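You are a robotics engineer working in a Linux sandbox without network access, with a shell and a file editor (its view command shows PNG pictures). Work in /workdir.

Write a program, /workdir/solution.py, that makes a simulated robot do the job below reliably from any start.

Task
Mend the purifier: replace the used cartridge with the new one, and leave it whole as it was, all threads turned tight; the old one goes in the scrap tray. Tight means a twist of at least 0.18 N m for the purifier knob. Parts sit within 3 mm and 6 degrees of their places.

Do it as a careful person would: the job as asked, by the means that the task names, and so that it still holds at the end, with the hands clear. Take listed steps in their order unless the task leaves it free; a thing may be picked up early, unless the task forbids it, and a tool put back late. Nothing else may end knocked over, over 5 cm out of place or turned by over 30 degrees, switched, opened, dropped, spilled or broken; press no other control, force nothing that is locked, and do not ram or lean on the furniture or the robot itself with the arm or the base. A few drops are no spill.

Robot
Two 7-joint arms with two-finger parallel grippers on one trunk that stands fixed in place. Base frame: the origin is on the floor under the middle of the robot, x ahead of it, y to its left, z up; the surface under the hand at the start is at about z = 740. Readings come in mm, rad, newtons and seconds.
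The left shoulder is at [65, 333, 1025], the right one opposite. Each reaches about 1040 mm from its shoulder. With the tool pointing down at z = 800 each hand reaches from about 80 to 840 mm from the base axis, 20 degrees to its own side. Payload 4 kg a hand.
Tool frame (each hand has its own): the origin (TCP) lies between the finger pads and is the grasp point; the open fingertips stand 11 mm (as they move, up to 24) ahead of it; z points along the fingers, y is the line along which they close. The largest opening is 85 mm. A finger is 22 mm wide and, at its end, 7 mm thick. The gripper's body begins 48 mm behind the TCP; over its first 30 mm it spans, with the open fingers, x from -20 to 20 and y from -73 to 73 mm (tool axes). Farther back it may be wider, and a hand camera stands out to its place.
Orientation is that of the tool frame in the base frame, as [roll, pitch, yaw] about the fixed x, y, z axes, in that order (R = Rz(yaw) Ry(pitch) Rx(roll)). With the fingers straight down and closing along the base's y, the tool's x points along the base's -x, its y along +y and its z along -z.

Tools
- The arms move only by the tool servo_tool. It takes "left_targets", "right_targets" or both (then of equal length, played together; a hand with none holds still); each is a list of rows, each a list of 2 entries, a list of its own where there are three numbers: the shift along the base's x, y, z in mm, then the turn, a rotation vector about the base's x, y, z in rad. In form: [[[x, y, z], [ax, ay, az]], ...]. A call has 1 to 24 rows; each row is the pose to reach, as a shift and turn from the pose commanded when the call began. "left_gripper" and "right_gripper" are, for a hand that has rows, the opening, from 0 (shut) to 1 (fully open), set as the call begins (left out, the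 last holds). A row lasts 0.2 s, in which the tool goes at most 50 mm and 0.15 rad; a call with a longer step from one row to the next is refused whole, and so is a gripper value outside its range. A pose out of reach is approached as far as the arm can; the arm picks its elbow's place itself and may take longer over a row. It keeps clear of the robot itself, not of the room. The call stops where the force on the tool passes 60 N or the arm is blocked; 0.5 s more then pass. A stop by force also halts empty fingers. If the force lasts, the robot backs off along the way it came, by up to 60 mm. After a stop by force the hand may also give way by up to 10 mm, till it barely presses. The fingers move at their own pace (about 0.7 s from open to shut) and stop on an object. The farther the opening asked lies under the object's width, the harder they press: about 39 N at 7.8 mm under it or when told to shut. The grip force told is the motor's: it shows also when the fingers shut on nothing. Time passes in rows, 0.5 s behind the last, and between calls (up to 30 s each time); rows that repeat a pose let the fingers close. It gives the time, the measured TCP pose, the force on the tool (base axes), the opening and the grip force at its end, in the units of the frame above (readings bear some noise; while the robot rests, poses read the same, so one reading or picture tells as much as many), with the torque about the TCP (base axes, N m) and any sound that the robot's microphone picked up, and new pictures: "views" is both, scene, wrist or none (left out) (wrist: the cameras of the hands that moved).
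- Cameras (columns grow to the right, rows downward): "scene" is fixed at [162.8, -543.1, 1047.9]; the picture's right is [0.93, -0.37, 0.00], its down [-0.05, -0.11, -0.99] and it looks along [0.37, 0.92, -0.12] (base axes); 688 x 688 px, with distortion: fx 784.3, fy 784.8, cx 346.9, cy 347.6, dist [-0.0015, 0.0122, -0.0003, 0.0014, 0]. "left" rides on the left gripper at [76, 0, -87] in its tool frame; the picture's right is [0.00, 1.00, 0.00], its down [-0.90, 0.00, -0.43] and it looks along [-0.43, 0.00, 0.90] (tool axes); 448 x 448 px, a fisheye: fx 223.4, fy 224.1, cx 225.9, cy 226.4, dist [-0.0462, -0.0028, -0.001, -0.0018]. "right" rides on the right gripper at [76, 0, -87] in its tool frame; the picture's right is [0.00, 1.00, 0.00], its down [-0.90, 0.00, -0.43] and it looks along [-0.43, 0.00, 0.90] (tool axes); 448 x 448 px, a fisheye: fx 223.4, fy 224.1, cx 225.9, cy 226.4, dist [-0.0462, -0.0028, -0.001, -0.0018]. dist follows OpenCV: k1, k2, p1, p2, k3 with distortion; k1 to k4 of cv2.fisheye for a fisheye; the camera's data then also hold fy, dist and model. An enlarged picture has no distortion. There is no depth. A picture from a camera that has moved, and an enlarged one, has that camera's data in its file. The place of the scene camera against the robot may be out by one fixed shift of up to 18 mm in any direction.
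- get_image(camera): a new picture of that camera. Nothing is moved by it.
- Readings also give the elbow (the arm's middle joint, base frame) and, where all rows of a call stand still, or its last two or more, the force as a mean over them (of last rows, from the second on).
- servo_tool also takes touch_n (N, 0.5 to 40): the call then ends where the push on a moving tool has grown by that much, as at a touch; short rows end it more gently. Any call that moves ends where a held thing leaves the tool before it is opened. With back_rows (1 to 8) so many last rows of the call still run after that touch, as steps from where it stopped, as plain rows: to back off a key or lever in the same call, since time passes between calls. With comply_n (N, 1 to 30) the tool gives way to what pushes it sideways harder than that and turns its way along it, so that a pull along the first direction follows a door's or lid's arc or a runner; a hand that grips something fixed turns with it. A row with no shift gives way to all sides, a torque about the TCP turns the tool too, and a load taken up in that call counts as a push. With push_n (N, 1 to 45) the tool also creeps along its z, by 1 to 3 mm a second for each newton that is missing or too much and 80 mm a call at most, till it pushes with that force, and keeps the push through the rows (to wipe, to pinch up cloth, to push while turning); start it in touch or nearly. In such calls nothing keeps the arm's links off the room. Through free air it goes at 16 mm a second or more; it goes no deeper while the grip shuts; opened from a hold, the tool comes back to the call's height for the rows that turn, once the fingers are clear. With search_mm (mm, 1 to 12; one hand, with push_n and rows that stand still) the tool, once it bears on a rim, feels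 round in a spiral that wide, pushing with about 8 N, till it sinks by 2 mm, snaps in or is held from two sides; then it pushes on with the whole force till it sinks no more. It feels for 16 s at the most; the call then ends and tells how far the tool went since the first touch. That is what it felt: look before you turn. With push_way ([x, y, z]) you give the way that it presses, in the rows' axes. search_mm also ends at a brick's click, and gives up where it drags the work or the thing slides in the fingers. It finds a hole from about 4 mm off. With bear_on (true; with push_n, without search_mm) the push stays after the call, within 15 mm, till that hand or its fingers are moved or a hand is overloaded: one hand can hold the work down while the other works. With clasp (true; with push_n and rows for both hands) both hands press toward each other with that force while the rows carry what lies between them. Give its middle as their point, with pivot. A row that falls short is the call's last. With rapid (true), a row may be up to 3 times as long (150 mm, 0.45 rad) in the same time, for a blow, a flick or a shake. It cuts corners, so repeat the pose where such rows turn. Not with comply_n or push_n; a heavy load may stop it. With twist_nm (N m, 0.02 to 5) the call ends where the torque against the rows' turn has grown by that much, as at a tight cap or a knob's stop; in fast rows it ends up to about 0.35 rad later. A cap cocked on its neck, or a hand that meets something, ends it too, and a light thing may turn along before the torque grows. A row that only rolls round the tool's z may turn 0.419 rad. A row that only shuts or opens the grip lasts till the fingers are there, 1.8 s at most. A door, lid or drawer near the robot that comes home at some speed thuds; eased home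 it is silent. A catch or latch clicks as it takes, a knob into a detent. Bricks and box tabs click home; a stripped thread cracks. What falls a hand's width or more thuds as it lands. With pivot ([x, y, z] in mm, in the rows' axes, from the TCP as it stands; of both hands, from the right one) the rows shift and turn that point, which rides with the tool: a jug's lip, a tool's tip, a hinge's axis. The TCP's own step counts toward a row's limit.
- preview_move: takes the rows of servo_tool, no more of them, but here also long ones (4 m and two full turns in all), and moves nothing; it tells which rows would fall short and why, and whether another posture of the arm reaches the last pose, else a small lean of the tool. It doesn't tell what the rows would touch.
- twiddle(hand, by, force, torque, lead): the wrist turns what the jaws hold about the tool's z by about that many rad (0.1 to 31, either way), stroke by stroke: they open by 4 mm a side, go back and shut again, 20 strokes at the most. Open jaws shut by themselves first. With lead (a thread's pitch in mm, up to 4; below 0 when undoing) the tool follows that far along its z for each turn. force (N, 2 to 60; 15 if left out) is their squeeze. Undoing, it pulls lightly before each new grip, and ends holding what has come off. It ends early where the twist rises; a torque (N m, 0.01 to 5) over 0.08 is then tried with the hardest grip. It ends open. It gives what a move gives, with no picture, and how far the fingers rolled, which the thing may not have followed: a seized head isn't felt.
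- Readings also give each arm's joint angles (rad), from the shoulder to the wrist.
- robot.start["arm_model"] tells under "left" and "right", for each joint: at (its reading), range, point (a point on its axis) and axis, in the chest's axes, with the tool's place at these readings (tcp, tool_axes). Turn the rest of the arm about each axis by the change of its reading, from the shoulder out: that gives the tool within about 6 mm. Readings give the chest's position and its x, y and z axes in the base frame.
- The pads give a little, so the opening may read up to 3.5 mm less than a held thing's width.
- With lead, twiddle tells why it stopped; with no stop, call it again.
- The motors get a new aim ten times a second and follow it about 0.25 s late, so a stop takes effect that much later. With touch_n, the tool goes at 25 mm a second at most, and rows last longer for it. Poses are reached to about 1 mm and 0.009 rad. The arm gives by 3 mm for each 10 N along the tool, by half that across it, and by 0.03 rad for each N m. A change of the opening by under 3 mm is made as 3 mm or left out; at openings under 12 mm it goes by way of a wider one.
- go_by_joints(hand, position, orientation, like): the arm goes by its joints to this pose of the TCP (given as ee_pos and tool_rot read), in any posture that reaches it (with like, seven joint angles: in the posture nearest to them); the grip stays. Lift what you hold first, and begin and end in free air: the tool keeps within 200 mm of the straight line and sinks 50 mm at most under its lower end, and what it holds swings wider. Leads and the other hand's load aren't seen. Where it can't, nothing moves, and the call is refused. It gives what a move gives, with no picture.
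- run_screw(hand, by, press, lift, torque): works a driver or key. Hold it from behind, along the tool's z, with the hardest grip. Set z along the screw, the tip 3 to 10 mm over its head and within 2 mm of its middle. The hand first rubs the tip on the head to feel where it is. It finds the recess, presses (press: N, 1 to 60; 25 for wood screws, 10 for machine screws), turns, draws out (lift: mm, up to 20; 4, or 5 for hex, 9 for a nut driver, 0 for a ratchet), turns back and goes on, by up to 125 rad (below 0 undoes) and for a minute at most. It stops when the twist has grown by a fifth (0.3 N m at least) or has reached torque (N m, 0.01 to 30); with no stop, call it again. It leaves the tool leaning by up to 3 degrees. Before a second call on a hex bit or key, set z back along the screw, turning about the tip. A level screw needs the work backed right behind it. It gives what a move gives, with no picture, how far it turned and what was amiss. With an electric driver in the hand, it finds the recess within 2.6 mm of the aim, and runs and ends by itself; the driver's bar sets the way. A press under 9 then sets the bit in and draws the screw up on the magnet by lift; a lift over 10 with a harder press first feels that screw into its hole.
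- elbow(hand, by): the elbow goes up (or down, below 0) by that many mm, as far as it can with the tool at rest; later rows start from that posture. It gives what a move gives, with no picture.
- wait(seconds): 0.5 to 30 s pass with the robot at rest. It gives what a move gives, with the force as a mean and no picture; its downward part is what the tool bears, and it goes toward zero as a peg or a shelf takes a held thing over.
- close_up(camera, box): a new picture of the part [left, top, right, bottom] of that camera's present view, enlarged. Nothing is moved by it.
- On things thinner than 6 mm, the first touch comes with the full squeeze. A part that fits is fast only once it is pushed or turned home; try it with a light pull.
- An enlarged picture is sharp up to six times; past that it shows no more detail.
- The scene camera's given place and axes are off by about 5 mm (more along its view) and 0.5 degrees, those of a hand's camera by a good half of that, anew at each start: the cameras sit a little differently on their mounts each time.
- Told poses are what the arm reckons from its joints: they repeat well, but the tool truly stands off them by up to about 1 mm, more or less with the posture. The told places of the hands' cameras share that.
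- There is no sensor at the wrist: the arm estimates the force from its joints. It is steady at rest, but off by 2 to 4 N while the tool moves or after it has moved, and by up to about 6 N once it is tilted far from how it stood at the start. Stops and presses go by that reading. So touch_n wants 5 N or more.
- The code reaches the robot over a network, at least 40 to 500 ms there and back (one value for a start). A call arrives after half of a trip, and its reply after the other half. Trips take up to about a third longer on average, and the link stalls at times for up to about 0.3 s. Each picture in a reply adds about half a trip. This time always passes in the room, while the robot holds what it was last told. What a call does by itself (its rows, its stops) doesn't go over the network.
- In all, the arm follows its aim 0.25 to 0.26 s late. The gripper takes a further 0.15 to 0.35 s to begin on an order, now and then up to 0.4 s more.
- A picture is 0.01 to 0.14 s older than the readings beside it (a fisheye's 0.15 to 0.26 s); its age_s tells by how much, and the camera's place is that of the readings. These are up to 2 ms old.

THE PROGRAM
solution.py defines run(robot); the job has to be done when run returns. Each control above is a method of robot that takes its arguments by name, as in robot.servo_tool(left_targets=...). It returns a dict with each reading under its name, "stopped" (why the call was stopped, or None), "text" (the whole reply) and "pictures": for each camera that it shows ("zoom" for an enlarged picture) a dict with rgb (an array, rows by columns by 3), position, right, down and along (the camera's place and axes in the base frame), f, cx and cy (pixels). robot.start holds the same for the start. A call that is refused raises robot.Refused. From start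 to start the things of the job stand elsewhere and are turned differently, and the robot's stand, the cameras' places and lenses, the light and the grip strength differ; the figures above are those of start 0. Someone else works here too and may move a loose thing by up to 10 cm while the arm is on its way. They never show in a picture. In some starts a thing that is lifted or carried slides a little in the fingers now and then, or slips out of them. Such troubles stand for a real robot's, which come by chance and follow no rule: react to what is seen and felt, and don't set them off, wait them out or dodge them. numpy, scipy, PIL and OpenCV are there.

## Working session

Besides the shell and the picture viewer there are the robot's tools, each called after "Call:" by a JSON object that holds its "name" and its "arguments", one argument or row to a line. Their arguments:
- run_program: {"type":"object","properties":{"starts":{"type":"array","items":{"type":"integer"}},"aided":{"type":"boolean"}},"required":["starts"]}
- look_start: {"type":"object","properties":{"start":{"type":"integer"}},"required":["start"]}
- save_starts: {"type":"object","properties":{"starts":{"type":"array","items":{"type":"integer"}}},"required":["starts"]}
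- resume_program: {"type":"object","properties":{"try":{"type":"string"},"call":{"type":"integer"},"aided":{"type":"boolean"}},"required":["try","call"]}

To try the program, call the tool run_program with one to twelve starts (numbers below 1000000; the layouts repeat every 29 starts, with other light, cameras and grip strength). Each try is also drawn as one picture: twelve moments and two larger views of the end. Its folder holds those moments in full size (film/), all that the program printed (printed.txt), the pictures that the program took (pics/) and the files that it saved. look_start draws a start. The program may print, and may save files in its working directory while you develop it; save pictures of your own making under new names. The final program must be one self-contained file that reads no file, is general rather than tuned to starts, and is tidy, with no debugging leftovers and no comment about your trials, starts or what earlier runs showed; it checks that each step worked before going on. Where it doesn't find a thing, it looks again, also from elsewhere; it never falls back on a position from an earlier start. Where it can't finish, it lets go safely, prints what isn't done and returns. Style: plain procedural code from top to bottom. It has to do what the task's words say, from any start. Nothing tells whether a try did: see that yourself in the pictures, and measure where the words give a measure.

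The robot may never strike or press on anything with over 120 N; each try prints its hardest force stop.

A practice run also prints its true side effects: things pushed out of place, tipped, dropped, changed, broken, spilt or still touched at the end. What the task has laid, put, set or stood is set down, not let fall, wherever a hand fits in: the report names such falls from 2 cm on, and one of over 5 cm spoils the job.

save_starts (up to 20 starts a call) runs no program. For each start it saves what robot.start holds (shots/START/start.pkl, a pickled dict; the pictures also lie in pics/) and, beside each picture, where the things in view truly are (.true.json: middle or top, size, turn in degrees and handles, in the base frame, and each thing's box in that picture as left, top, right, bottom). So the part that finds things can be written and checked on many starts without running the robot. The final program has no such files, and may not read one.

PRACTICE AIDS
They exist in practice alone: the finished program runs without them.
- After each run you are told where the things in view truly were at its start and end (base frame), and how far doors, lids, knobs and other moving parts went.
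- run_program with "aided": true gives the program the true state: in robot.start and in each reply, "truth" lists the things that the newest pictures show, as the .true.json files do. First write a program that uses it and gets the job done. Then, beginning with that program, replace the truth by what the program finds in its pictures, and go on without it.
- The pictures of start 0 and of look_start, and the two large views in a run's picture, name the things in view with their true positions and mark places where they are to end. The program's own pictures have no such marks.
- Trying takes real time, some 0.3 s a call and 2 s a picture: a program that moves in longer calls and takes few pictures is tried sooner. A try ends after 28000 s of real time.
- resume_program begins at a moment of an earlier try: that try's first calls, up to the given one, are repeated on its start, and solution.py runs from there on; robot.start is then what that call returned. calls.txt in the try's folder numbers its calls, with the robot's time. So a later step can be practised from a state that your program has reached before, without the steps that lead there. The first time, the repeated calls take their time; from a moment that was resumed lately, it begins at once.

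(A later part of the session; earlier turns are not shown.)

```bash
cd /workdir; cat dev/p1.py
```

```text
"""Replace the cartridge of the water purifier.

The left hand takes the purifier apart (knob, housing, seal ring, used cartridge), stands the
used cartridge in the scrap tray and builds the purifier up again round the new one. Every thing
is measured with the hand's camera just before it is taken or built upon.

Lengths are in mm, angles in rad. A thing's place is the middle of its top. A pose of the hand is
[x, y, z, heading, lean]: the heading is the way from the TCP to the camera seen from above, the
lean tips the fingers from straight down toward that way.
"""
from collections import namedtuple
from contextlib import suppress
from types import SimpleNamespace

import cv2
import numpy as np
from scipy import ndimage
from scipy.optimize import least_squares
from scipy.spatial.transform import Rotation

# ---------------------------------------------------------------- the robot and the things

TABLE = 740.0
UP = np.array([0.0, 0.0, 1.0])
SHOULDER = np.array([65.0, 333.0, 1025.0])
UPPER_ARM, FOREARM, HAND_LENGTH = 421.0, 317.0, 310.0
ARM_SPAN = (265.0, 715.0)               # shoulder to wrist, with a little to spare
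WRIST_BEND = 1.9
ELBOW_ROOM = 75.0
CAMERA = np.array([76.0, 0.0, -87.0])   # in the tool frame
ROD_TOP = TABLE + 135.0
TRAVEL = ROD_TOP + 22.0                 # nothing that the hand carries hangs lower on the way
TRAY_FLOOR = 4.0
IN_TRAY = 45.0                          # a thing this near to the tray's middle is in it
PITCH = 1.25
THREAD = 7.0                            # a loose knob rests this far over its seat
TIGHT = 0.18                            # N m
TIP = np.array([-0.7, 0.87])            # two leans of the hand, a quarter turn apart

# One half of the hand behind its fingers, as boxes in the tool frame: body, camera, plug, neck, wrist.
HAND = [[(-20, 20), (0, 74), (-80, -48)], [(30, 102), (0, 25), (-110, -72)],
        [(-72, -20), (0, 30), (-120, -78)], [(-55, 55), (0, 55), (-250, -130)], [(-65, 65), (0, 65), (-370, -260)]]
MARGINS = np.array([-6, 0, 6, 12, 18, 27])
CRAMPED = 30.0                          # the awkwardness of a pose in which the hand would just touch a thing

KNOB, HOUSING, RING = "knob", "housing", "seal ring"
USED, NEW, FOOT, TRAY = "used cartridge", "new cartridge", "foot", "scrap tray"

# seat: its top over the table when built in; grip: the TCP's height over its top when held;
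# tip: the share of a quarter turn from which, having lain on its side, it settles upright
Part = namedtuple("Part", "radius height seat grip tip colour")
PARTS = {
    KNOB: Part(18.5, 24.0, 148.0, 1.5, 0.65, "dark"),
    HOUSING: Part(29.0, 102.0, 124.0, -8.0, 0.97, "white"),
    RING: Part(19.0, 16.0, 118.0, 8.5, 0.55, "blue"),
    USED: Part(22.0, 80.0, 102.0, -7.0, 0.97, "tan"),
    NEW: Part(22.0, 80.0, 102.0, -7.0, 0.97, "white"),
    FOOT: Part(65.0, 22.0, 22.0, None, None, "white"),
    TRAY: Part(85.0, 30.0, None, None, None, "red"),
}

# Circular edges: radius, depth under the top, and which side of them the camera sees.
CARTRIDGE_RIMS = [(22.0, 0.7, "far"), (21.3, 0.0, "near"), (22.0, 7.3, "near"), (12.2, 0.0, "all"), (10.0, 2.5, "far")]
RIMS = {
    KNOB: [(18.7, 6.0, "far"), (18.7, 7.3, "near"), (18.7, 24.0, "near")],
    HOUSING: [(29.0, 0.4, "far"), (28.6, 0.0, "near"), (29.1, 24.3, "near"), (29.1, 32.3, "near"), (4.7, 0.0, "all")],
    RING: [(19.0, 0.7, "far"), (18.3, 0.0, "near"), (19.0, 15.5, "near"), (6.4, 0.0, "all")],
    USED: CARTRIDGE_RIMS,
    NEW: CARTRIDGE_RIMS,
    FOOT: [(65.0, 8.0, "all")],
}

# Colours on circles round a thing's place: colour, radius, and the share of the circle it needs.
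LOOKS = {
    KNOB: [("dark", 7, 0.6), ("dark", 14, 0.7), ("not dark", 24, 0.6)],
    HOUSING: [("white", 13, 0.7), ("white", 24, 0.7)],
    RING: [("blue", 11, 0.7), ("blue", 16, 0.8), ("not blue", 25, 0.6)],
    USED: [("tan", 15, 0.7), ("tan", 19, 0.7), ("not tan", 28, 0.5)],
    NEW: [("dark", 7, 0.5), ("white", 15, 0.8), ("white", 19, 0.8)],
    FOOT: [("not table", 25, 0.6), ("not table", 42, 0.6), ("white", 52, 0.5), ("table", 72, 0.6)],
    TRAY: [("red", 35, 0.6), ("red", 45, 0.8), ("red", 52, 0.8), ("not red", 90, 0.9)],
}
FAIR_MATCH, GOOD_MATCH = 0.4, 0.75      # scores of such looks, where 1 is a full match

# The middle line of the spout: outward from the rod, to the left of that, height over the table.
BEND = np.linspace(0.0, np.pi, 13)
SPOUT = np.stack([55 + 18.5 * (1 - np.cos(BEND)), 19 * (1 - np.cos(BEND)), 95 + 26 * np.sin(BEND)], 1)

# The map of the table: one point for each cell.
CELL = 3.0
GRID = np.stack(np.meshgrid(np.arange(150, 1000, CELL), np.arange(-200, 680, CELL), indexing="ij"), -1)
BEFORE_ARM = np.array([510.0, 250.0, TABLE])    # where the left hand works with ease
WORK_AREA = (np.abs(GRID - BEFORE_ARM[:2]) < [110, 190]).all(-1)


class Setback(Exception):
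    """A step went wrong; it may be tried again."""


class Stuck(Exception):
    """The job can't be finished."""


def at_height(xy, z):
    xy = np.asarray(xy, float)[..., :2]
    return np.concatenate([xy, np.full(xy.shape[:-1] + (1,), float(z))], -1)


def circle(count):
    angles = np.linspace(0, 2 * np.pi, count, endpoint=False)
    return np.stack([np.cos(angles), np.sin(angles), np.zeros(count)], 1)


def lattice(*spans):
    """All combinations of the values in the spans, as rows."""
    return np.stack(np.meshgrid(*spans), -1).reshape(-1, len(spans)).astype(float)


def way(angle):
    return np.array([np.cos(angle), np.sin(angle), 0.0])


def cells_near(points, radius):
    return np.any([np.linalg.norm(GRID - point[:2], axis=-1) < radius for point in points], 0)


def tool_axes(heading, lean):
    """The tool's x, y and z axes, as columns."""
    x, y, cos, sin = np.cos(heading), np.sin(heading), np.cos(lean), np.sin(lean)
    return np.array([[x * cos, y, x * sin], [y * cos, -x, y * sin], [sin, 0.0, -cos]])


def spout_line(foot, angle):
    return at_height(foot, TABLE) + Rotation.from_euler("z", angle).apply(SPOUT)


# ---------------------------------------------------------------- pictures

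def remounted(picture, mount):
    """The picture with its camera shifted by mount[:3] and turned by mount[3:], in its own axes."""
    axes = np.stack([picture["right"], picture["down"], picture["along"]], 1)
    right, down, along = (axes @ Rotation.from_rotvec(mount[3:]).as_matrix()).T
    return dict(picture, position=picture["position"] + axes @ mount[:3], right=right, down=down, along=along)


def project(picture, points):
    """Pixels of points in a fisheye or an enlarged picture."""
    rays = points - picture["position"]
    x, y, z = rays @ picture["right"], rays @ picture["down"], rays @ picture["along"]
    if picture.get("model") == "fisheye":
        across = np.hypot(x, y) + 1e-9
        angle = np.minimum(np.arctan2(across, z), 1.6)
        scale = angle * np.polyval(np.append(picture["dist"][::-1], 1.0), angle ** 2) / across
    else:
        scale = 1 / z
    return np.stack([picture["cx"] + picture["f"] * x * scale,
                     picture["cy"] + picture.get("fy", picture["f"]) * y * scale], -1)


def sample(image, pixels):
    """The image's values at pixels given as a table of [column, row]."""
    return cv2.remap(image, pixels.astype(np.float32), None, cv2.INTER_LINEAR)


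def tones(picture):
    """Per pixel, in logarithms: red over green, blue over green, and brightness."""
    log = np.log(cv2.GaussianBlur(picture["rgb"].astype(np.float32), (0, 0), 1.0) + 8)
    return np.dstack([log[..., 0] - log[..., 1], log[..., 2] - log[..., 1], log.mean(2)])


def table_tone(pictures, cells):
    """The table's tones: the commonest ones in those cells of the map."""
    points = at_height(GRID[cells], TABLE)[None]
    seen = np.concatenate([sample(tones(picture), project(picture, points))[0] for picture in pictures])
    tone = np.median(seen, 0)
    for _ in range(3):
        off = np.linalg.norm((seen - tone)[:, :2], axis=1)
        tone = np.median(seen[off < off.min() + 0.06], 0)
    return tone


def with_masks(picture, hidden, table):
    """The picture with masks of which pixels have which colour, as compared with the table's tones.

    hidden: outlines, as points in space, of what blocks the view.
    """
    red, blue, light = np.moveaxis(tones(picture) - table, 2, 0)
    paleness = (0.05 * red + 0.12 * blue) / 0.0169     # 0 on the table, 1 on white and grey things
    off_hue = np.abs(0.92 * red - 0.38 * blue)
    rows, columns = np.indices(red.shape)
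    seen = (np.hypot(columns - picture["cx"], rows - picture["cy"]) < 0.48 * len(rows)).astype(np.uint8)
    for points in hidden:
        cv2.fillConvexPoly(seen, cv2.convexHull(project(picture, points).astype(np.int32)), 0)
    grey = (off_hue < 0.2) & (paleness > -0.3) & (paleness < 2.6)
    warm_grey = (red > 0.03) & (red < 0.12) & (np.abs(blue) < 0.12)     # as it shows beside a washed-out table
    glare = cv2.GaussianBlur(picture["rgb"], (0, 0), 1.0).min(2) > 245
    masks = {
        "seen": seen > 0,
        "table": (off_hue < 0.07) & (paleness > -2) & (paleness < 0.5) & (light > -1.0),
        "white": (grey & (paleness > 0.4) & (light > -0.4)) | glare,
        "dark": ((grey | warm_grey) & (light < -0.35)) | ((light < -1.0) & (red < 0.4) & (red > -0.3)),
        "blue": (red < 0.1) & (blue - red > 0.28),
        "tan": (red > -0.03) & (red < 0.45) & (blue < -0.15) & (red - 0.4 * blue > 0.08),
        "red": red > 0.5,
    }
    masks["ground"] = masks["table"] | masks["red"]
    return dict(picture, masks={name: (mask & (seen > 0)).astype(np.float32) for name, mask in masks.items()})


def on_circles(looks, z):
    """Looks with points in place of their radii."""
    return [(colour, radius * circle(16) + z * UP, share) for colour, radius, share in looks]


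def lying_looks(name, angle):
    """The colours in and round a part that lies on its side, along the angle."""
    part = PARTS[name]
    half, spread = part.height / 2, np.linspace(-1, 1, 4)
    inside = lattice((half - 3) * spread, (part.radius - 3) * spread)
    beside = lattice((half - 3) * spread, [-part.radius - 5, part.radius + 5])
    beyond = lattice([-1.1 * half - 5, 1.1 * half + 5], (part.radius - 3) * spread)
    looks = [(part.colour, inside, 0.6), ("not ground", inside, 0.8), ("ground", beside, 0.4), ("ground", beyond, 0.4)]
    turn = Rotation.from_euler("z", angle)
    return [(colour, turn.apply(at_height(xy, TABLE + part.radius)), share) for colour, xy, share in looks]


def match(pictures, looks, xy):
    """How well (0 to 1, a little more for a full match) the looks fit at the places xy."""
    score, fullness = np.ones(len(xy)), np.zeros(len(xy))
    for colour, offsets, share in looks:
        points = at_height(xy, 0)[:, None] + offsets
        hits, seen = 0.0, 0.0
        for picture in pictures:
            pixels = project(picture, points)
            hits = hits + sample(picture["masks"][colour.replace("not ", "")], pixels).sum(1)
            seen = seen + sample(picture["masks"]["seen"], pixels).sum(1)
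        part = (seen - hits if colour.startswith("not ") else hits) / np.maximum(seen, 0.75 * len(offsets))
        score *= np.minimum(part / share, 1)
        fullness += part / len(looks)
    return score * (0.8 + 0.25 * fullness)


def best_match(pictures, looks, cells):
    """The place among the map's cells where the looks fit best, and its score."""
    xy = GRID[::2, ::2][cells[::2, ::2]]
    if not len(xy):
        return np.zeros(2), 0.0
    steps = np.linspace(-0.35, 0.35, 33) * max(np.abs(offsets[:, :2]).max() for _, offsets, _ in looks)
    near = xy[np.argmax(match(pictures, looks, xy))] + lattice(steps, steps)
    score = match(pictures, looks, near)
    return np.average(near, 0, np.maximum(score - score.max() + 0.05, 0)), score.max()


def find_lying(pictures, name, cells):
    """Where among the cells a part lies on its side: its middle, the angle of its axis, the score."""
    angles = np.radians(np.arange(0, 180, 7.5))
    places, scores = zip(*(best_match(pictures, lying_looks(name, angle), cells) for angle in angles))
    middle = places[np.argmax(scores)]
    weights = np.maximum(np.array(scores) - max(scores) + 0.03, 0) * (np.linalg.norm(places - middle, axis=1) < 15)
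    return at_height(middle, TABLE + PARTS[name].radius), np.angle(weights @ np.exp(2j * angles)) / 2, max(scores)


def top_end(picture, name, middle, ends):
    """Toward which of the two ends the top of the lying housing or knob is."""
    if name == HOUSING:         # its blue band is near its top
        bands = [middle + PARTS[name].radius * UP + np.outer(np.arange(18, 29), way(end)) for end in ends]
        tone = sample(tones(picture), project(picture, np.array(bands))).mean(1)
        return ends[np.argmax(tone[:, 1] - tone[:, 0])]
    lines = [middle + aside * way(end + np.pi / 2) + np.outer(np.arange(4, 19, 0.25), way(end))
             for end in ends for aside in (-14, 0, 14)]
    like_table = sample(tones(picture), project(picture, np.array(lines))) @ [-2, -4, 1]
    edges = np.argmax(ndimage.gaussian_filter1d(like_table, 3.0, order=1), 1)
    return ends[np.argmax(edges.reshape(2, 3) @ [-1, 2, -1])]      # the knob's dome bulges


def shows_hole(picture, top):
    """Whether the knob's threaded hole faces up."""
    circles = np.stack([top + radius * circle(16) for radius in (2, 8)])
    middle, around = sample(tones(picture), project(picture, circles))[..., 2]
    return middle.mean() < around.min() - 0.2


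def map_of(pictures, colour):
    """The largest patch of the map's cells in which the colour shows."""
    pixels = [project(p, at_height(GRID, TABLE)) for p in pictures]
    votes = sum(sample(p["masks"][colour], at) for p, at in zip(pictures, pixels))
    seen = sum(sample(p["masks"]["seen"], at) for p, at in zip(pictures, pixels))
    cells = (votes > np.maximum(0.4 * seen, 0.5)).astype(np.uint8)
    labels, _ = ndimage.label(ndimage.binary_opening(cv2.medianBlur(cells, 5), iterations=2))
    return labels == 1 + np.argmax(np.bincount(labels.ravel(), minlength=2)[1:])


def table_edges(pictures):
    """The x of the table's front edge and the y of the wall at its left.

    Shadows on the floor and the wall can look green, so the inner estimates count most.
    """
    table, ground, x, y = map_of(pictures, "table"), map_of(pictures, "ground"), GRID[..., 0], GRID[..., 1]
    if table.sum() < 5000:
        raise Setback("the table doesn't show")
    front = np.percentile(np.where(table, x, np.inf).min(0)[table.sum(0) > 60], 65)
    rows = ground.any(1) & (x[:, 0] > front + 20) & (x[:, 0] < front + 320)
    return front, np.percentile(np.where(ground, y, -np.inf).max(1)[rows], 25)


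def spout_angle(pictures, foot):
    """The way in which the spout stands: where its bend shows as a line on any ground."""
    angles = np.radians(np.arange(0, 360, 2.0))
    lines = np.stack([spout_line(foot, angle)[2:] for angle in angles])
    chords = lines[:, -1:] - lines[:, :1]
    side = np.cross(UP, chords / np.linalg.norm(chords, axis=-1, keepdims=True)) * 9
    score = np.zeros(len(angles))
    for picture in pictures:
        tone = tones(picture) * np.float32([3, 3, 1])
        middle, left, right = (sample(tone, project(picture, lines + k * side)) for k in (0, 1, -1))
        ridge = np.minimum(np.linalg.norm(middle - left, axis=-1), np.linalg.norm(middle - right, axis=-1))
        ridge = np.clip(ridge - 0.5 * np.linalg.norm(left - right, axis=-1), 0, 0.3)
        score += (ridge * sample(picture["masks"]["seen"], project(picture, lines))).sum(1)
    return angles[np.argmax(ndimage.gaussian_filter1d(score, 1.0, mode="wrap"))]


def rim_points(name, camera, held):
    """Points on those rims of a thing that a camera sees (in the thing's axes), and their tangents."""
    around = circle(72)
    if held:
        around = around[np.abs(around[:, 1]) < 0.93]     # the pads hide the rest
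    points, tangents = [], []
    for radius, depth, side in RIMS[name]:
        facing = around @ camera > radius
        shown = around[{"all": facing | ~facing, "near": facing, "far": ~facing}[side]][::1 if radius > 8 else 2]
        points.append(radius * shown + depth * UP)
        tangents.append(np.cross(UP, shown))
    return np.concatenate(points), np.concatenate(tangents)


def edge_field(picture, scale):
    """The picture's gradients as xx, 2xy and yy, in units of its grain. scale: pixels to the mm."""
    image = np.log(cv2.GaussianBlur(picture["rgb"].astype(np.float32), (0, 0), max(1.0, 0.2 * scale)) + 25)
    dx, dy = cv2.Sobel(image, -1, 1, 0), cv2.Sobel(image, -1, 0, 1)
    field = np.dstack([(dx * dx).sum(2), 2 * (dx * dy).sum(2), (dy * dy).sum(2)])
    return field / (np.median(field[..., 0] + field[..., 2]) + 1e-6)


def edge_strength(field, pixels, normals):
    weights = np.stack([normals[..., 0] ** 2, normals[..., 0] * normals[..., 1], normals[..., 1] ** 2], -1)
    return np.sqrt(np.maximum((sample(field, pixels) * weights).sum(-1), 0))


def fit_rims(picture, name, top, axes, shifts, tilts=(0.0,), held=False):
    """Fit a thing's rims to the edges in an enlarged picture.

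    The thing is sought at top + axes @ shift, upright along -axes[:, 2] but for a tilt about
    axes[:, 1]; shifts and tilts are the first guesses. A held thing's tilt is fitted too.
    Returns [shift, tilt] and the share of the rims that lies on an edge.
    """
    camera = tool_axes(0, np.mean(tilts)) @ axes.T @ (picture["position"] - top) * [1, -1, -1]
    points, tangents = rim_points(name, camera, held)
    scale = picture["f"] / np.linalg.norm(top - picture["position"])
    field, free = edge_field(picture, scale), 4 if held else 3

    def pixels(shift, tilt, model=points):
        turned = model * [1, -1, -1] @ tool_axes(0, tilt)
        return project(picture, top + (turned + shift) @ axes.T)

    def normals(shift, tilt):
        along = pixels(shift, tilt, points + 0.01 * tangents) - pixels(shift, tilt)
        return along[:, ::-1] * [1, -1] / np.linalg.norm(along, axis=1, keepdims=True)

    def refine(found):
        for band in (1.2, 0.8, 0.5, 0.5):
            normal, steps = normals(found[:3], found[3]), np.linspace(-band, band, 31) * scale
            lines = pixels(found[:3], found[3])[:, None] + normal[:, None] * steps[:, None]
            strength = edge_strength(field, lines, normal[:, None])
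            peak = np.argmax(strength, 1)
            marks = lines[np.arange(len(lines)), peak]
            clear = (strength.max(1) > 2) & (peak > 0) & (peak < len(steps) - 1)
            if clear.sum() < 12:
                return found, 0.0

            def misses(values):
                values = np.append(values, found[free:])
                return ((pixels(values[:3], values[3]) - marks) * normal).sum(1)[clear] / scale

            found[:free] = least_squares(misses, found[:free], loss="cauchy", f_scale=0.15,
                                         x_scale=[1, 1, 3, 0.03][:free], max_nfev=15).x
        return found, np.sum(np.abs(misses(found[:free])) < 0.3) / len(points)

    # For the rough search, faint and strong edges count alike.
    even = field / (cv2.GaussianBlur(field[..., 0] + field[..., 2], (0, 0), scale) + 9)[..., None]
    even = cv2.GaussianBlur(even, (0, 0), 0.35 * scale)
    guesses = np.concatenate([np.column_stack([shifts, np.full(len(shifts), tilt)]) for tilt in tilts])
    scores = np.concatenate([edge_strength(even, pixels(shifts[:, None], tilt), normals(np.zeros(3), tilt)).mean(1)
                             for tilt in tilts])
    return max((refine(guess) for guess in guesses[np.argsort(-scores)[:5]]), key=lambda fit: fit[1])


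def fit_standing(picture, name, guess):
    """The top of an upright thing near guess as its rims show it, and the share of them that fits."""
    steps, axes = np.linspace(-10, 10, 31), tool_axes(0, 0)
    found, share = fit_rims(picture, name, guess, axes, lattice(steps, steps, [-8, -4, 0, 4, 8]))
    return guess + axes @ found[:3], share


def on_level(picture, point, z):
    """Where the ray from the camera through the point meets the height z."""
    ray = point - picture["position"]
    return picture["position"] + ray * (z - picture["position"][2]) / ray[2]


def solve_mount(views, z):
    """The error of the camera's mount from views (picture, fitted point) of one point at height z."""
    marks = [project(picture, point) for picture, point in views]

    def misses(values):
        point = at_height(values[6:], z)
        errors = [(project(remounted(picture, values[:6]), point) - mark)
                  * np.linalg.norm(point - picture["position"]) / picture["f"]
                  for (picture, _), mark in zip(views, marks)]
        return np.concatenate(errors + [0.15 * values[:6] / [2.5, 2.5, 2.5, 0.005, 0.005, 0.005]])

    start = np.append(np.zeros(6), np.mean([point[:2] for _, point in views], 0))
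    solution = least_squares(misses, start, x_scale=[1, 1, 1, 0.005, 0.005, 0.005, 1, 1])
    return solution.x[:6], at_height(solution.x[6:], z), np.abs(solution.fun[:-6]).max()
```

```bash
cd /workdir; sed -n 1,420p dev/p2.py
```

```text
# ---------------------------------------------------------------- moving the hand

def tool_frame(job):
    """The TCP's position and the tool's axes, as last read."""
    axes = Rotation.from_euler("xyz", job.reading["left_tool_rot"]).as_matrix()
    return np.array(job.reading["left_ee_pos"], float), axes


def bearing(point):
    """The way from the shoulder to the point: at this heading the wrist has room to both sides."""
    return np.arctan2(point[1] - SHOULDER[1], point[0] - SHOULDER[0])


def nearest_turn(angle, near):
    """The angle, give or take whole turns, that lies nearest to near."""
    return near + (angle - near + np.pi) % (2 * np.pi) - np.pi


def hand_pose(job):
    """The hand's pose as last read; the wrist's roll tells which way round its heading is wound."""
    position, axes = tool_frame(job)
    heading = nearest_turn(np.arctan2(axes[0, 1], -axes[1, 1]), bearing(position) - job.reading["left_joint angles"][6])
    return np.append(position, [heading, np.arcsin(axes[2, 0])])


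def with_height(pose, z):
    return np.concatenate([pose[:2], [z], pose[3:]])


def mind_elbow(job, change):
    """The share of a change of pose for which the elbow has room.

    The elbow drifts toward the wall as the hand moves; where room is short, it is first swung back up.
    """
    (position, axes), elbow = tool_frame(job), job.reading["left_elbow"]
    drift = 1 + np.maximum(change[1:3], 0) @ [0.5, abs(axes[2, 0])] + np.abs(change[3:]) @ [35, 250]
    swung_out = bearing(elbow) > bearing(position - HAND_LENGTH * axes[:, 2]) + 0.1
    if swung_out and elbow[1] + max(drift, ELBOW_ROOM) > job.wall - ELBOW_ROOM:
        job.reading = job.robot.elbow(hand="left", by=80)
    return (job.wall - ELBOW_ROOM - job.reading["left_elbow"][1]) / drift


def move(job, pose, step=40.0, **options):
    """Go straight toward the pose, by step mm a row. Returns why the hand stopped, or None."""
    for _ in range(10):
        share = mind_elbow(job, pose - hand_pose(job))
        start, (position, axes) = hand_pose(job), tool_frame(job)
        change = pose - start
        count = int(max(np.linalg.norm(change[:3]) / step, np.linalg.norm(change[3:]) / 0.11)) + 1
        most = int(np.clip(share * count, 2, 23))
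        path = start + np.outer(np.arange(1, count + 1)[:most] / count, change)
        rows = [[(p[:3] - position).tolist(), Rotation.from_matrix(tool_axes(*p[3:]) @ axes.T).as_rotvec().tolist()]
                for p in path]
        job.reading = job.robot.servo_tool(left_targets=rows + rows[-1:], **options)
        if job.reading["stopped"] or count <= most:
            break
    if job.held and not holds(job, job.held):
        raise Setback(f"the {job.held} slipped out of the fingers")
    return job.reading["stopped"]


def go(job, pose, **options):
    """Go to the pose through free air."""
    for _ in range(2):
        stopped = move(job, pose, **options)
        miss = hand_pose(job) - pose
        if stopped or abs(job.reading["left_force"][2]) > 15:
            raise Setback(f"the hand met something on its way ({stopped})")
        if np.linalg.norm(miss[:3]) < 3 and np.linalg.norm(miss[3:]) < 0.04:
            return
    raise Setback("the hand didn't reach its pose")


def feel_down(job, pose, step=5.0, force=7.0):
    """Go toward the pose till the hand meets something. Returns the height that is left."""
    for _ in range(4):
        before = hand_pose(job)[2]
        stopped = move(job, pose, step, touch_n=force)
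        if not stopped or "blocked" in stopped or before - hand_pose(job)[2] < 1.0:
            break
    return hand_pose(job)[2] - pose[2]


def set_fingers(job, width):
    job.reading = job.robot.servo_tool(left_targets=[[[0, 0, 0], [0, 0, 0]]], left_gripper=min(width / 85, 1.0))


def holds(job, name):
    return (abs(job.reading["left_gripper_width"] - 2 * PARTS[name].radius + 1) < 3.5
            and job.reading["left_gripper_force"] > 10)


def travel_height(name):
    """The TCP's height on the way, with that part in the hand or with none."""
    return TRAVEL + max(28.0, PARTS[name].height + PARTS[name].grip if name else 0.0)


def rise(job):
    pose = hand_pose(job)
    if pose[2] < travel_height(job.held) - 3:
        go(job, with_height(pose, travel_height(job.held)), step=20.0)


# ---------------------------------------------------------------- choosing poses and spots

def place_of(job, name):
    return at_height(job.places[FOOT], TABLE + PARTS[name].seat) if name in job.built else job.places[name]


def cells_of_things(job, margin, but=None):
    return np.any([cells_near([place], PARTS[name].radius + margin)
                   for name, place in job.places.items() if name != but], 0)


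def reliefs(job, spared=()):
    """How high things may stand within each of the MARGINS, but for those at the spared places.

    What is neither bare table nor a known thing is taken to be a low box or, where it is wide, a steep slope.
    """
    unknown = ~job.free & ~cells_of_things(job, 15)
    heights = np.where(unknown, np.maximum(45, 25 + 1.4 * CELL * ndimage.distance_transform_edt(unknown)), 0.0)
    heights[GRID[..., 0] < job.front] = 0.0
    heights[GRID[..., 1] > job.wall] = 500.0
    things = [(spout_line(job.places[FOOT], job.spout), 8.0, TABLE + SPOUT[:, 2].max() + 4),
              ([job.places[FOOT]], PARTS[HOUSING].radius, ROD_TOP)]
    things += [([place], PARTS[name].radius, place[2]) for name, place in job.places.items()]
    for points, radius, top in things:
        cells = cells_near(points, radius)
        heights[cells] = np.maximum(heights[cells], top - TABLE)
    for place in spared:
        heights[cells_near([place], PARTS[HOUSING].radius + 4)] = 0.0
    return np.stack([(ndimage.maximum_filter if margin > 0 else ndimage.minimum_filter)
                     (heights, 2 * int(abs(margin) / CELL) + 1) for margin in MARGINS])


def hand_outline(name):
    """Points all through the hand that is open round the part, or else shut; the fingers' ends first."""
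    inner = PARTS[name].radius + 10 if name else 0.0
    boxes = [[(-11, 11), (inner, inner + 12), (-10, 21)]] + [[(-16, 16), (inner, inner + 28), (-45, -12)]] + HAND
    halves = [lattice(*(np.linspace(low, high, int((high - low) / 15) + 2) for low, high in box)) for box in boxes]
    points = [np.concatenate([half, half * [1, -1, 1]]) for half in halves]
    return points[0], np.concatenate(points[1:])


def view_pose(job, point, heading, lean):
    """The pose that puts the camera straight over the point; upright with a load, which would hide it."""
    stance = [heading, 0.0 if job.held else lean]
    return np.append(at_height(point - tool_axes(*stance) @ CAMERA, travel_height(job.held)), stance)


def within_reach(job, pose):
    """Whether the arm can bend so as to bring the hand into the pose, with its elbow off the wall."""
    along = tool_axes(*pose[3:])[:, 2]
    wrist = pose[:3] - HAND_LENGTH * along - SHOULDER
    span = np.linalg.norm(wrist)
    if not ARM_SPAN[0] < span < ARM_SPAN[1]:
        return False
    out = (span ** 2 + UPPER_ARM ** 2 - FOREARM ** 2) / (2 * span)     # the elbow, along and off that line
    off = np.sqrt(UPPER_ARM ** 2 - out ** 2)
    swing = 0.15 + 0.2 * (bearing(pose) - pose[3]) + max(-along[1], 0)     # it follows the hand's roll and lean
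    return (SHOULDER[1] + wrist[1] * out / span + off * np.sin(swing) < job.wall - ELBOW_ROOM
            and np.arccos(wrist @ along / span) - np.arctan2(off, span - out) < WRIST_BEND)


def straightened(job, pose):
    """The pose at the height of travel, with as little of its lean as the arm's reach allows."""
    over = with_height(pose, travel_height(job.held))
    return next((other for other in (over * [1, 1, 1, 1, share] for share in (0, 0.4, 0.7))
                 if within_reach(job, other)), over)


def cell_index(points):
    cells = ((points[:, :2] - GRID[0, 0]) / CELL).round().astype(int)
    return tuple(np.clip(cells, 0, np.array(GRID.shape[:2]) - 1).T)


def clearance(heights, outline, pose):
    """The gap between the hand and the nearest thing; below 0 where they would meet."""
    tips, body = (pose[:3] + points @ tool_axes(*pose[3:]).T for points in outline)
    tips[:, 2] = np.maximum(tips[:, 2], TABLE + 20)      # they may come near the bare table
    points = np.concatenate([tips, body])
    rows, columns = cell_index(points)
    return np.maximum(points[:, 2] - TABLE - heights[:, rows, columns], MARGINS[:, None] - 4).min()


def awkwardness(job, heights, outline, pose):
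    """What speaks against coming down into the pose: near things, a turned wrist, a setback there.

    It is infinite if the arm doesn't reach, or if there is no room even at the height of travel.
    """
    turn, over = abs(pose[3] - bearing(pose)), with_height(pose, travel_height(job.held))
    poses = [pose, over, straightened(job, pose)]
    if abs(pose[4]) < 0.5:
        poses.append(view_pose(job, pose[:3], *pose[3:]))
    highest = with_height(pose, travel_height(HOUSING if pose[2] > TABLE + 60 else KNOB))
    if turn > 2.5 or not all(within_reach(job, other) for other in poses + [highest]):
        return np.inf
    gaps = [clearance(heights, outline, other) for other in poses]
    if min(gaps[1:]) < 0:
        return np.inf
    setbacks = sum(np.linalg.norm((pose - other) * [1, 1, 0, 100, 100]) < 60 for other in job.setbacks)
    return CRAMPED * np.exp(-min(gaps) / 7) + turn + 5 * setbacks


def cheapest(options, complaint):
    """The rest of the option (cost, ...) that costs least."""
    best = min(options, key=lambda option: option[0], default=[np.inf])
    if np.isinf(best[0]):
        raise Setback(complaint)
    return best[1:]


def choose_stance(job, top, name, leans=(0.0, 0.15, 0.3, 0.45)):
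    """Heading and lean for handling the part with its top there."""
    heights, outline, point = reliefs(job, [top]), hand_outline(name), top + PARTS[name].grip * UP
    options = [(awkwardness(job, heights, outline, np.append(point, [heading, lean])) + 20 * abs(lean), heading, lean)
               for heading, lean in lattice(bearing(top) + np.arange(-1.6, 1.9, 0.1), leans)]
    return cheapest(options, f"the {name} is out of reach")


def parking_pose(job, name, grips, half_length=0.0):
    """A pose for setting the part on a free spot, with the first of the grips; all of them have room there.

    A grip is (how far the TCP is ahead of the part's middle, its height, the lean). A part that is
    to lie reaches half_length both ways along the heading.
    """
    taken = cells_near(spout_line(job.places[FOOT], job.spout), 25.0) | cells_of_things(job, 5)
    room = CELL * ndimage.distance_transform_edt(job.free & ~taken)
    usable = (room > PARTS[name].radius + 12) & (np.linalg.norm(GRID - SHOULDER[:2], axis=-1) < 650)
    drawback = (0.3 * np.maximum(75 - room, 0) + 0.012 * np.linalg.norm(GRID - job.places[FOOT][:2], axis=-1)
                + 0.2 * np.maximum(GRID[..., 1] - job.wall + 115, 0))
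    heights, outline, options = reliefs(job), hand_outline(name), [(np.inf, None)]
    while usable.any() and drawback[usable].min() + 2 < min(cost for cost, _ in options):
        best = np.argmin(drawback[usable])
        spot = at_height(GRID[usable][best], 0)
        for heading in bearing(spot) + np.arange(-2.4, 2.5, 0.2):
            if room[cell_index(spot + np.outer([-half_length, half_length], way(heading)))].min() > PARTS[name].radius:
                poses = [np.append(spot + ahead * way(heading) + z * UP, [heading, lean]) for ahead, z, lean in grips]
                cost = drawback[usable][best] + sum(awkwardness(job, heights, outline, pose) for pose in poses)
                options.append((cost, poses[0]))
        usable &= ~cells_near([spot], 15)
    return cheapest(options, f"the table has no free spot for the {name}")[0]


# ---------------------------------------------------------------- finding things

def take_picture(job):
    """A picture from the hand, and the outlines of the hand and its load in it."""
    picture = remounted(job.robot.get_image(camera="left")["pictures"]["left"], job.mount)
    outlines = [lattice([-20, 14], np.linspace(-75, 75, 7), [-80, -30, 24])]
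    if job.held:
        part = PARTS[job.held]
        outlines.append(np.concatenate([(part.radius + 4) * circle(12) + (part.grip + depth) * UP
                                        for depth in (0, part.height + 4)]))
    position, axes = tool_frame(job)
    return picture, [position + outline @ axes.T for outline in outlines]


def enlarge(job, point, radius):
    """An enlarged picture of what lies within the radius of the point."""
    position, axes = tool_frame(job)
    local = (point - position) @ axes
    half = np.clip(job.lens["f"] * radius / np.linalg.norm(local - CAMERA), 38, 150)
    middle = np.clip(project(job.lens, local), half, len(job.lens["rgb"]) - half)
    box = [int(value) for value in np.append(middle - half, middle + half)]
    return remounted(job.robot.close_up(camera="left", box=box)["pictures"]["zoom"], job.mount)


def looks_of(job, name):
    """The colours by which a thing is known where it now stands."""
    z = job.places[name][2]
    looks = on_circles(LOOKS[name], z)
    if name == FOOT and job.built:
        looks += on_circles(LOOKS[job.built[-1]], TABLE + PARTS[job.built[-1]].seat)
    elif name not in (FOOT, TRAY):
        looks += on_circles([("ground", PARTS[name].radius + gap, 0.6) for gap in (7, 16)], z)
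    return looks


def look_down(job, point, stance):
    """A picture from straight over the point. Shade and sheen vary, so the nearest table sets its colours."""
    go(job, view_pose(job, point, *stance))
    picture, hidden = take_picture(job)
    bare = job.free & ~cells_of_things(job, 10)
    distance = np.linalg.norm(GRID - point[:2], axis=-1)
    near = bare & (distance <= np.sort(distance[bare])[:2000].max())
    return [with_masks(picture, hidden, table_tone([picture], near))]


def survey(job, sought, near=130.0):
    """Look over the table from four places, others each time: map it and note where the things stand.

    Things are looked for at their last places, then that near to them, the sought ones then everywhere.
    """
    rise(job)
    go(job, with_height(straightened(job, hand_pose(job)), hand_pose(job)[2]))
    shots = []
    shift = np.array([[0, 0, 0, 0, 0], [-45, -50, 0, 0, 0], [-45, 45, 0, 0.4, 0]])[job.surveys % 3]
    job.surveys += 1
    for x, y in ((460, 300), (620, 300), (620, 130), (460, 130)):
        go(job, shift + [x, y, 1060.0, 0.0, 0.0])
        shots.append(take_picture(job))
    tone = table_tone([picture for picture, _ in shots], WORK_AREA)
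    pictures = [with_masks(*shot, tone) for shot in shots]
    if np.isinf(job.wall):
        job.front, job.wall = table_edges(pictures)
    table = (GRID[..., 0] >= job.front) & (GRID[..., 1] <= job.wall)
    job.free = map_of(pictures, "table") & table
    job.ground = (job.ground | job.free) & table
    job.lost = []
    for name, place in job.places.items():
        looks = looks_of(job, name)
        if name not in (FOOT, *sought) and match(pictures, looks, place[None]) > FAIR_MATCH:
            continue
        for reach in (near, np.inf) if name in sought else (near,):
            xy, score = best_match(pictures, looks, job.ground & cells_near([place], reach))
            if score > (FAIR_MATCH if name == FOOT else GOOD_MATCH):    # the foot's sheen takes on the table's colour
                job.places[name] = at_height(xy, place[2])
                break
        else:
            job.lost.append(name)
    job.spout = spout_angle(pictures, job.places[FOOT])
    return pictures


def locate(job, name, stance):
    """Measure where a thing stands, with the camera straight over it."""
    base = FOOT if name in job.built else name
    looks = looks_of(job, base)
    if base == HOUSING:         # its hole shows from this near, and tells it from glare
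        looks += on_circles([("not white", 2.5, 0.4)], job.places[base][2])
    for _ in range(3):
        expected = job.places[base]
        pictures = look_down(job, expected, stance)
        xy, score = best_match(pictures, looks, cells_near([expected], 40))
        if score < FAIR_MATCH:
            break
        job.places[base] = at_height(xy, expected[2])
        if np.linalg.norm(xy - expected[:2]) > 15:
            continue
        if name == TRAY:
            return job.places[TRAY]
        guess = place_of(job, name)
        picture = enlarge(job, guess, PARTS[name].radius + 18)
        top, share = fit_standing(picture, name, guess)
        if share > 0.55 and abs(top[2] - guess[2]) < 15 and match(pictures, looks, top[None]) > FAIR_MATCH:
            top = on_level(picture, top, guess[2])
            job.places[base] = at_height(top, expected[2])
            return top
    raise Setback(f"the {name} doesn't show where it was")


def calibrate(job):
    """Find how the camera truly sits on the hand, from views of the knob from several sides."""
    ahead = bearing(job.places[FOOT])
    knob = locate(job, KNOB, [ahead, 0.0])
    views, low = [], travel_height(None)
    for turn, back, z in ((0.0, 1, low), (0.0, 1, low + 60), (-1.3, 0, low), (0.0, 0, low),
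                          (0.9, 0, low), (1.8, 0, low), (1.8, 0, low + 60)):
        offset = back * tool_axes(ahead + turn, 0.0) @ CAMERA
        go(job, np.append(at_height(knob - offset, z), [ahead + turn, 0.0]))
        picture = enlarge(job, knob - 12 * UP, 42.0)
        top, share = fit_standing(picture, KNOB, knob)
        if share > 0.6:
            views.append((picture, top - 10 * UP))
    if len(views) < 6:
        raise Setback("the knob doesn't show clearly")
    mount, _, miss = solve_mount(views, knob[2] - 10)
    if miss > 1.0:
        raise Setback("the views of the knob don't agree")
    job.mount = job.mount + mount


def see_between_fingers(job, name, lean):
    """Where the part's top is in the tool frame, and the lean at which the part stands upright."""
    position, axes = tool_frame(job)
    expected = tool_axes(0, lean).T @ (-PARTS[name].grip * UP)
    top = position + axes @ expected
    picture = enlarge(job, top + axes[:, 2] * 8, PARTS[name].radius + 20)
    shifts = 0.8 * lattice(range(-10, 11), range(-5, 6), range(-15, 16, 2))
    found, share = fit_rims(picture, name, top, axes, shifts, lean + 0.05 * np.arange(-2, 3), held=True)
    if share < 0.45:
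        raise Setback(f"the {name} doesn't show between the fingers")
    return expected + found[:3], found[3]


# ---------------------------------------------------------------- the steps

def reach_round(job, name, stance):
    """Bring the open fingers down on both sides of the part."""
    part = PARTS[name]
    pose = np.append(locate(job, name, stance) + part.grip * UP, stance)
    go(job, with_height(pose, travel_height(None)), left_gripper=min((2 * part.radius + 22) / 85, 1.0))
    if feel_down(job, pose) > 3:
        raise Setback(f"the fingers met something over the {name}")
    job.hold, job.lean = see_between_fingers(job, name, stance[1])
    offset = tool_axes(*stance) @ job.hold + part.grip * UP
    if np.linalg.norm(offset[:2]) > 4 or abs(offset[2]) > 14:
        raise Setback(f"the {name} isn't in the middle of the fingers")
    return pose


def note_held(job, name):
    job.held = name
    if name in job.built:
        job.built.remove(name)
    else:
        del job.places[name]


def pick_up(job, name):
    reach_round(job, name, choose_stance(job, place_of(job, name), name))
    set_fingers(job, 0.0)
    if not holds(job, name):
        raise Setback(f"the fingers didn't shut on the {name}")
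    note_held(job, name)
    rise(job)
```

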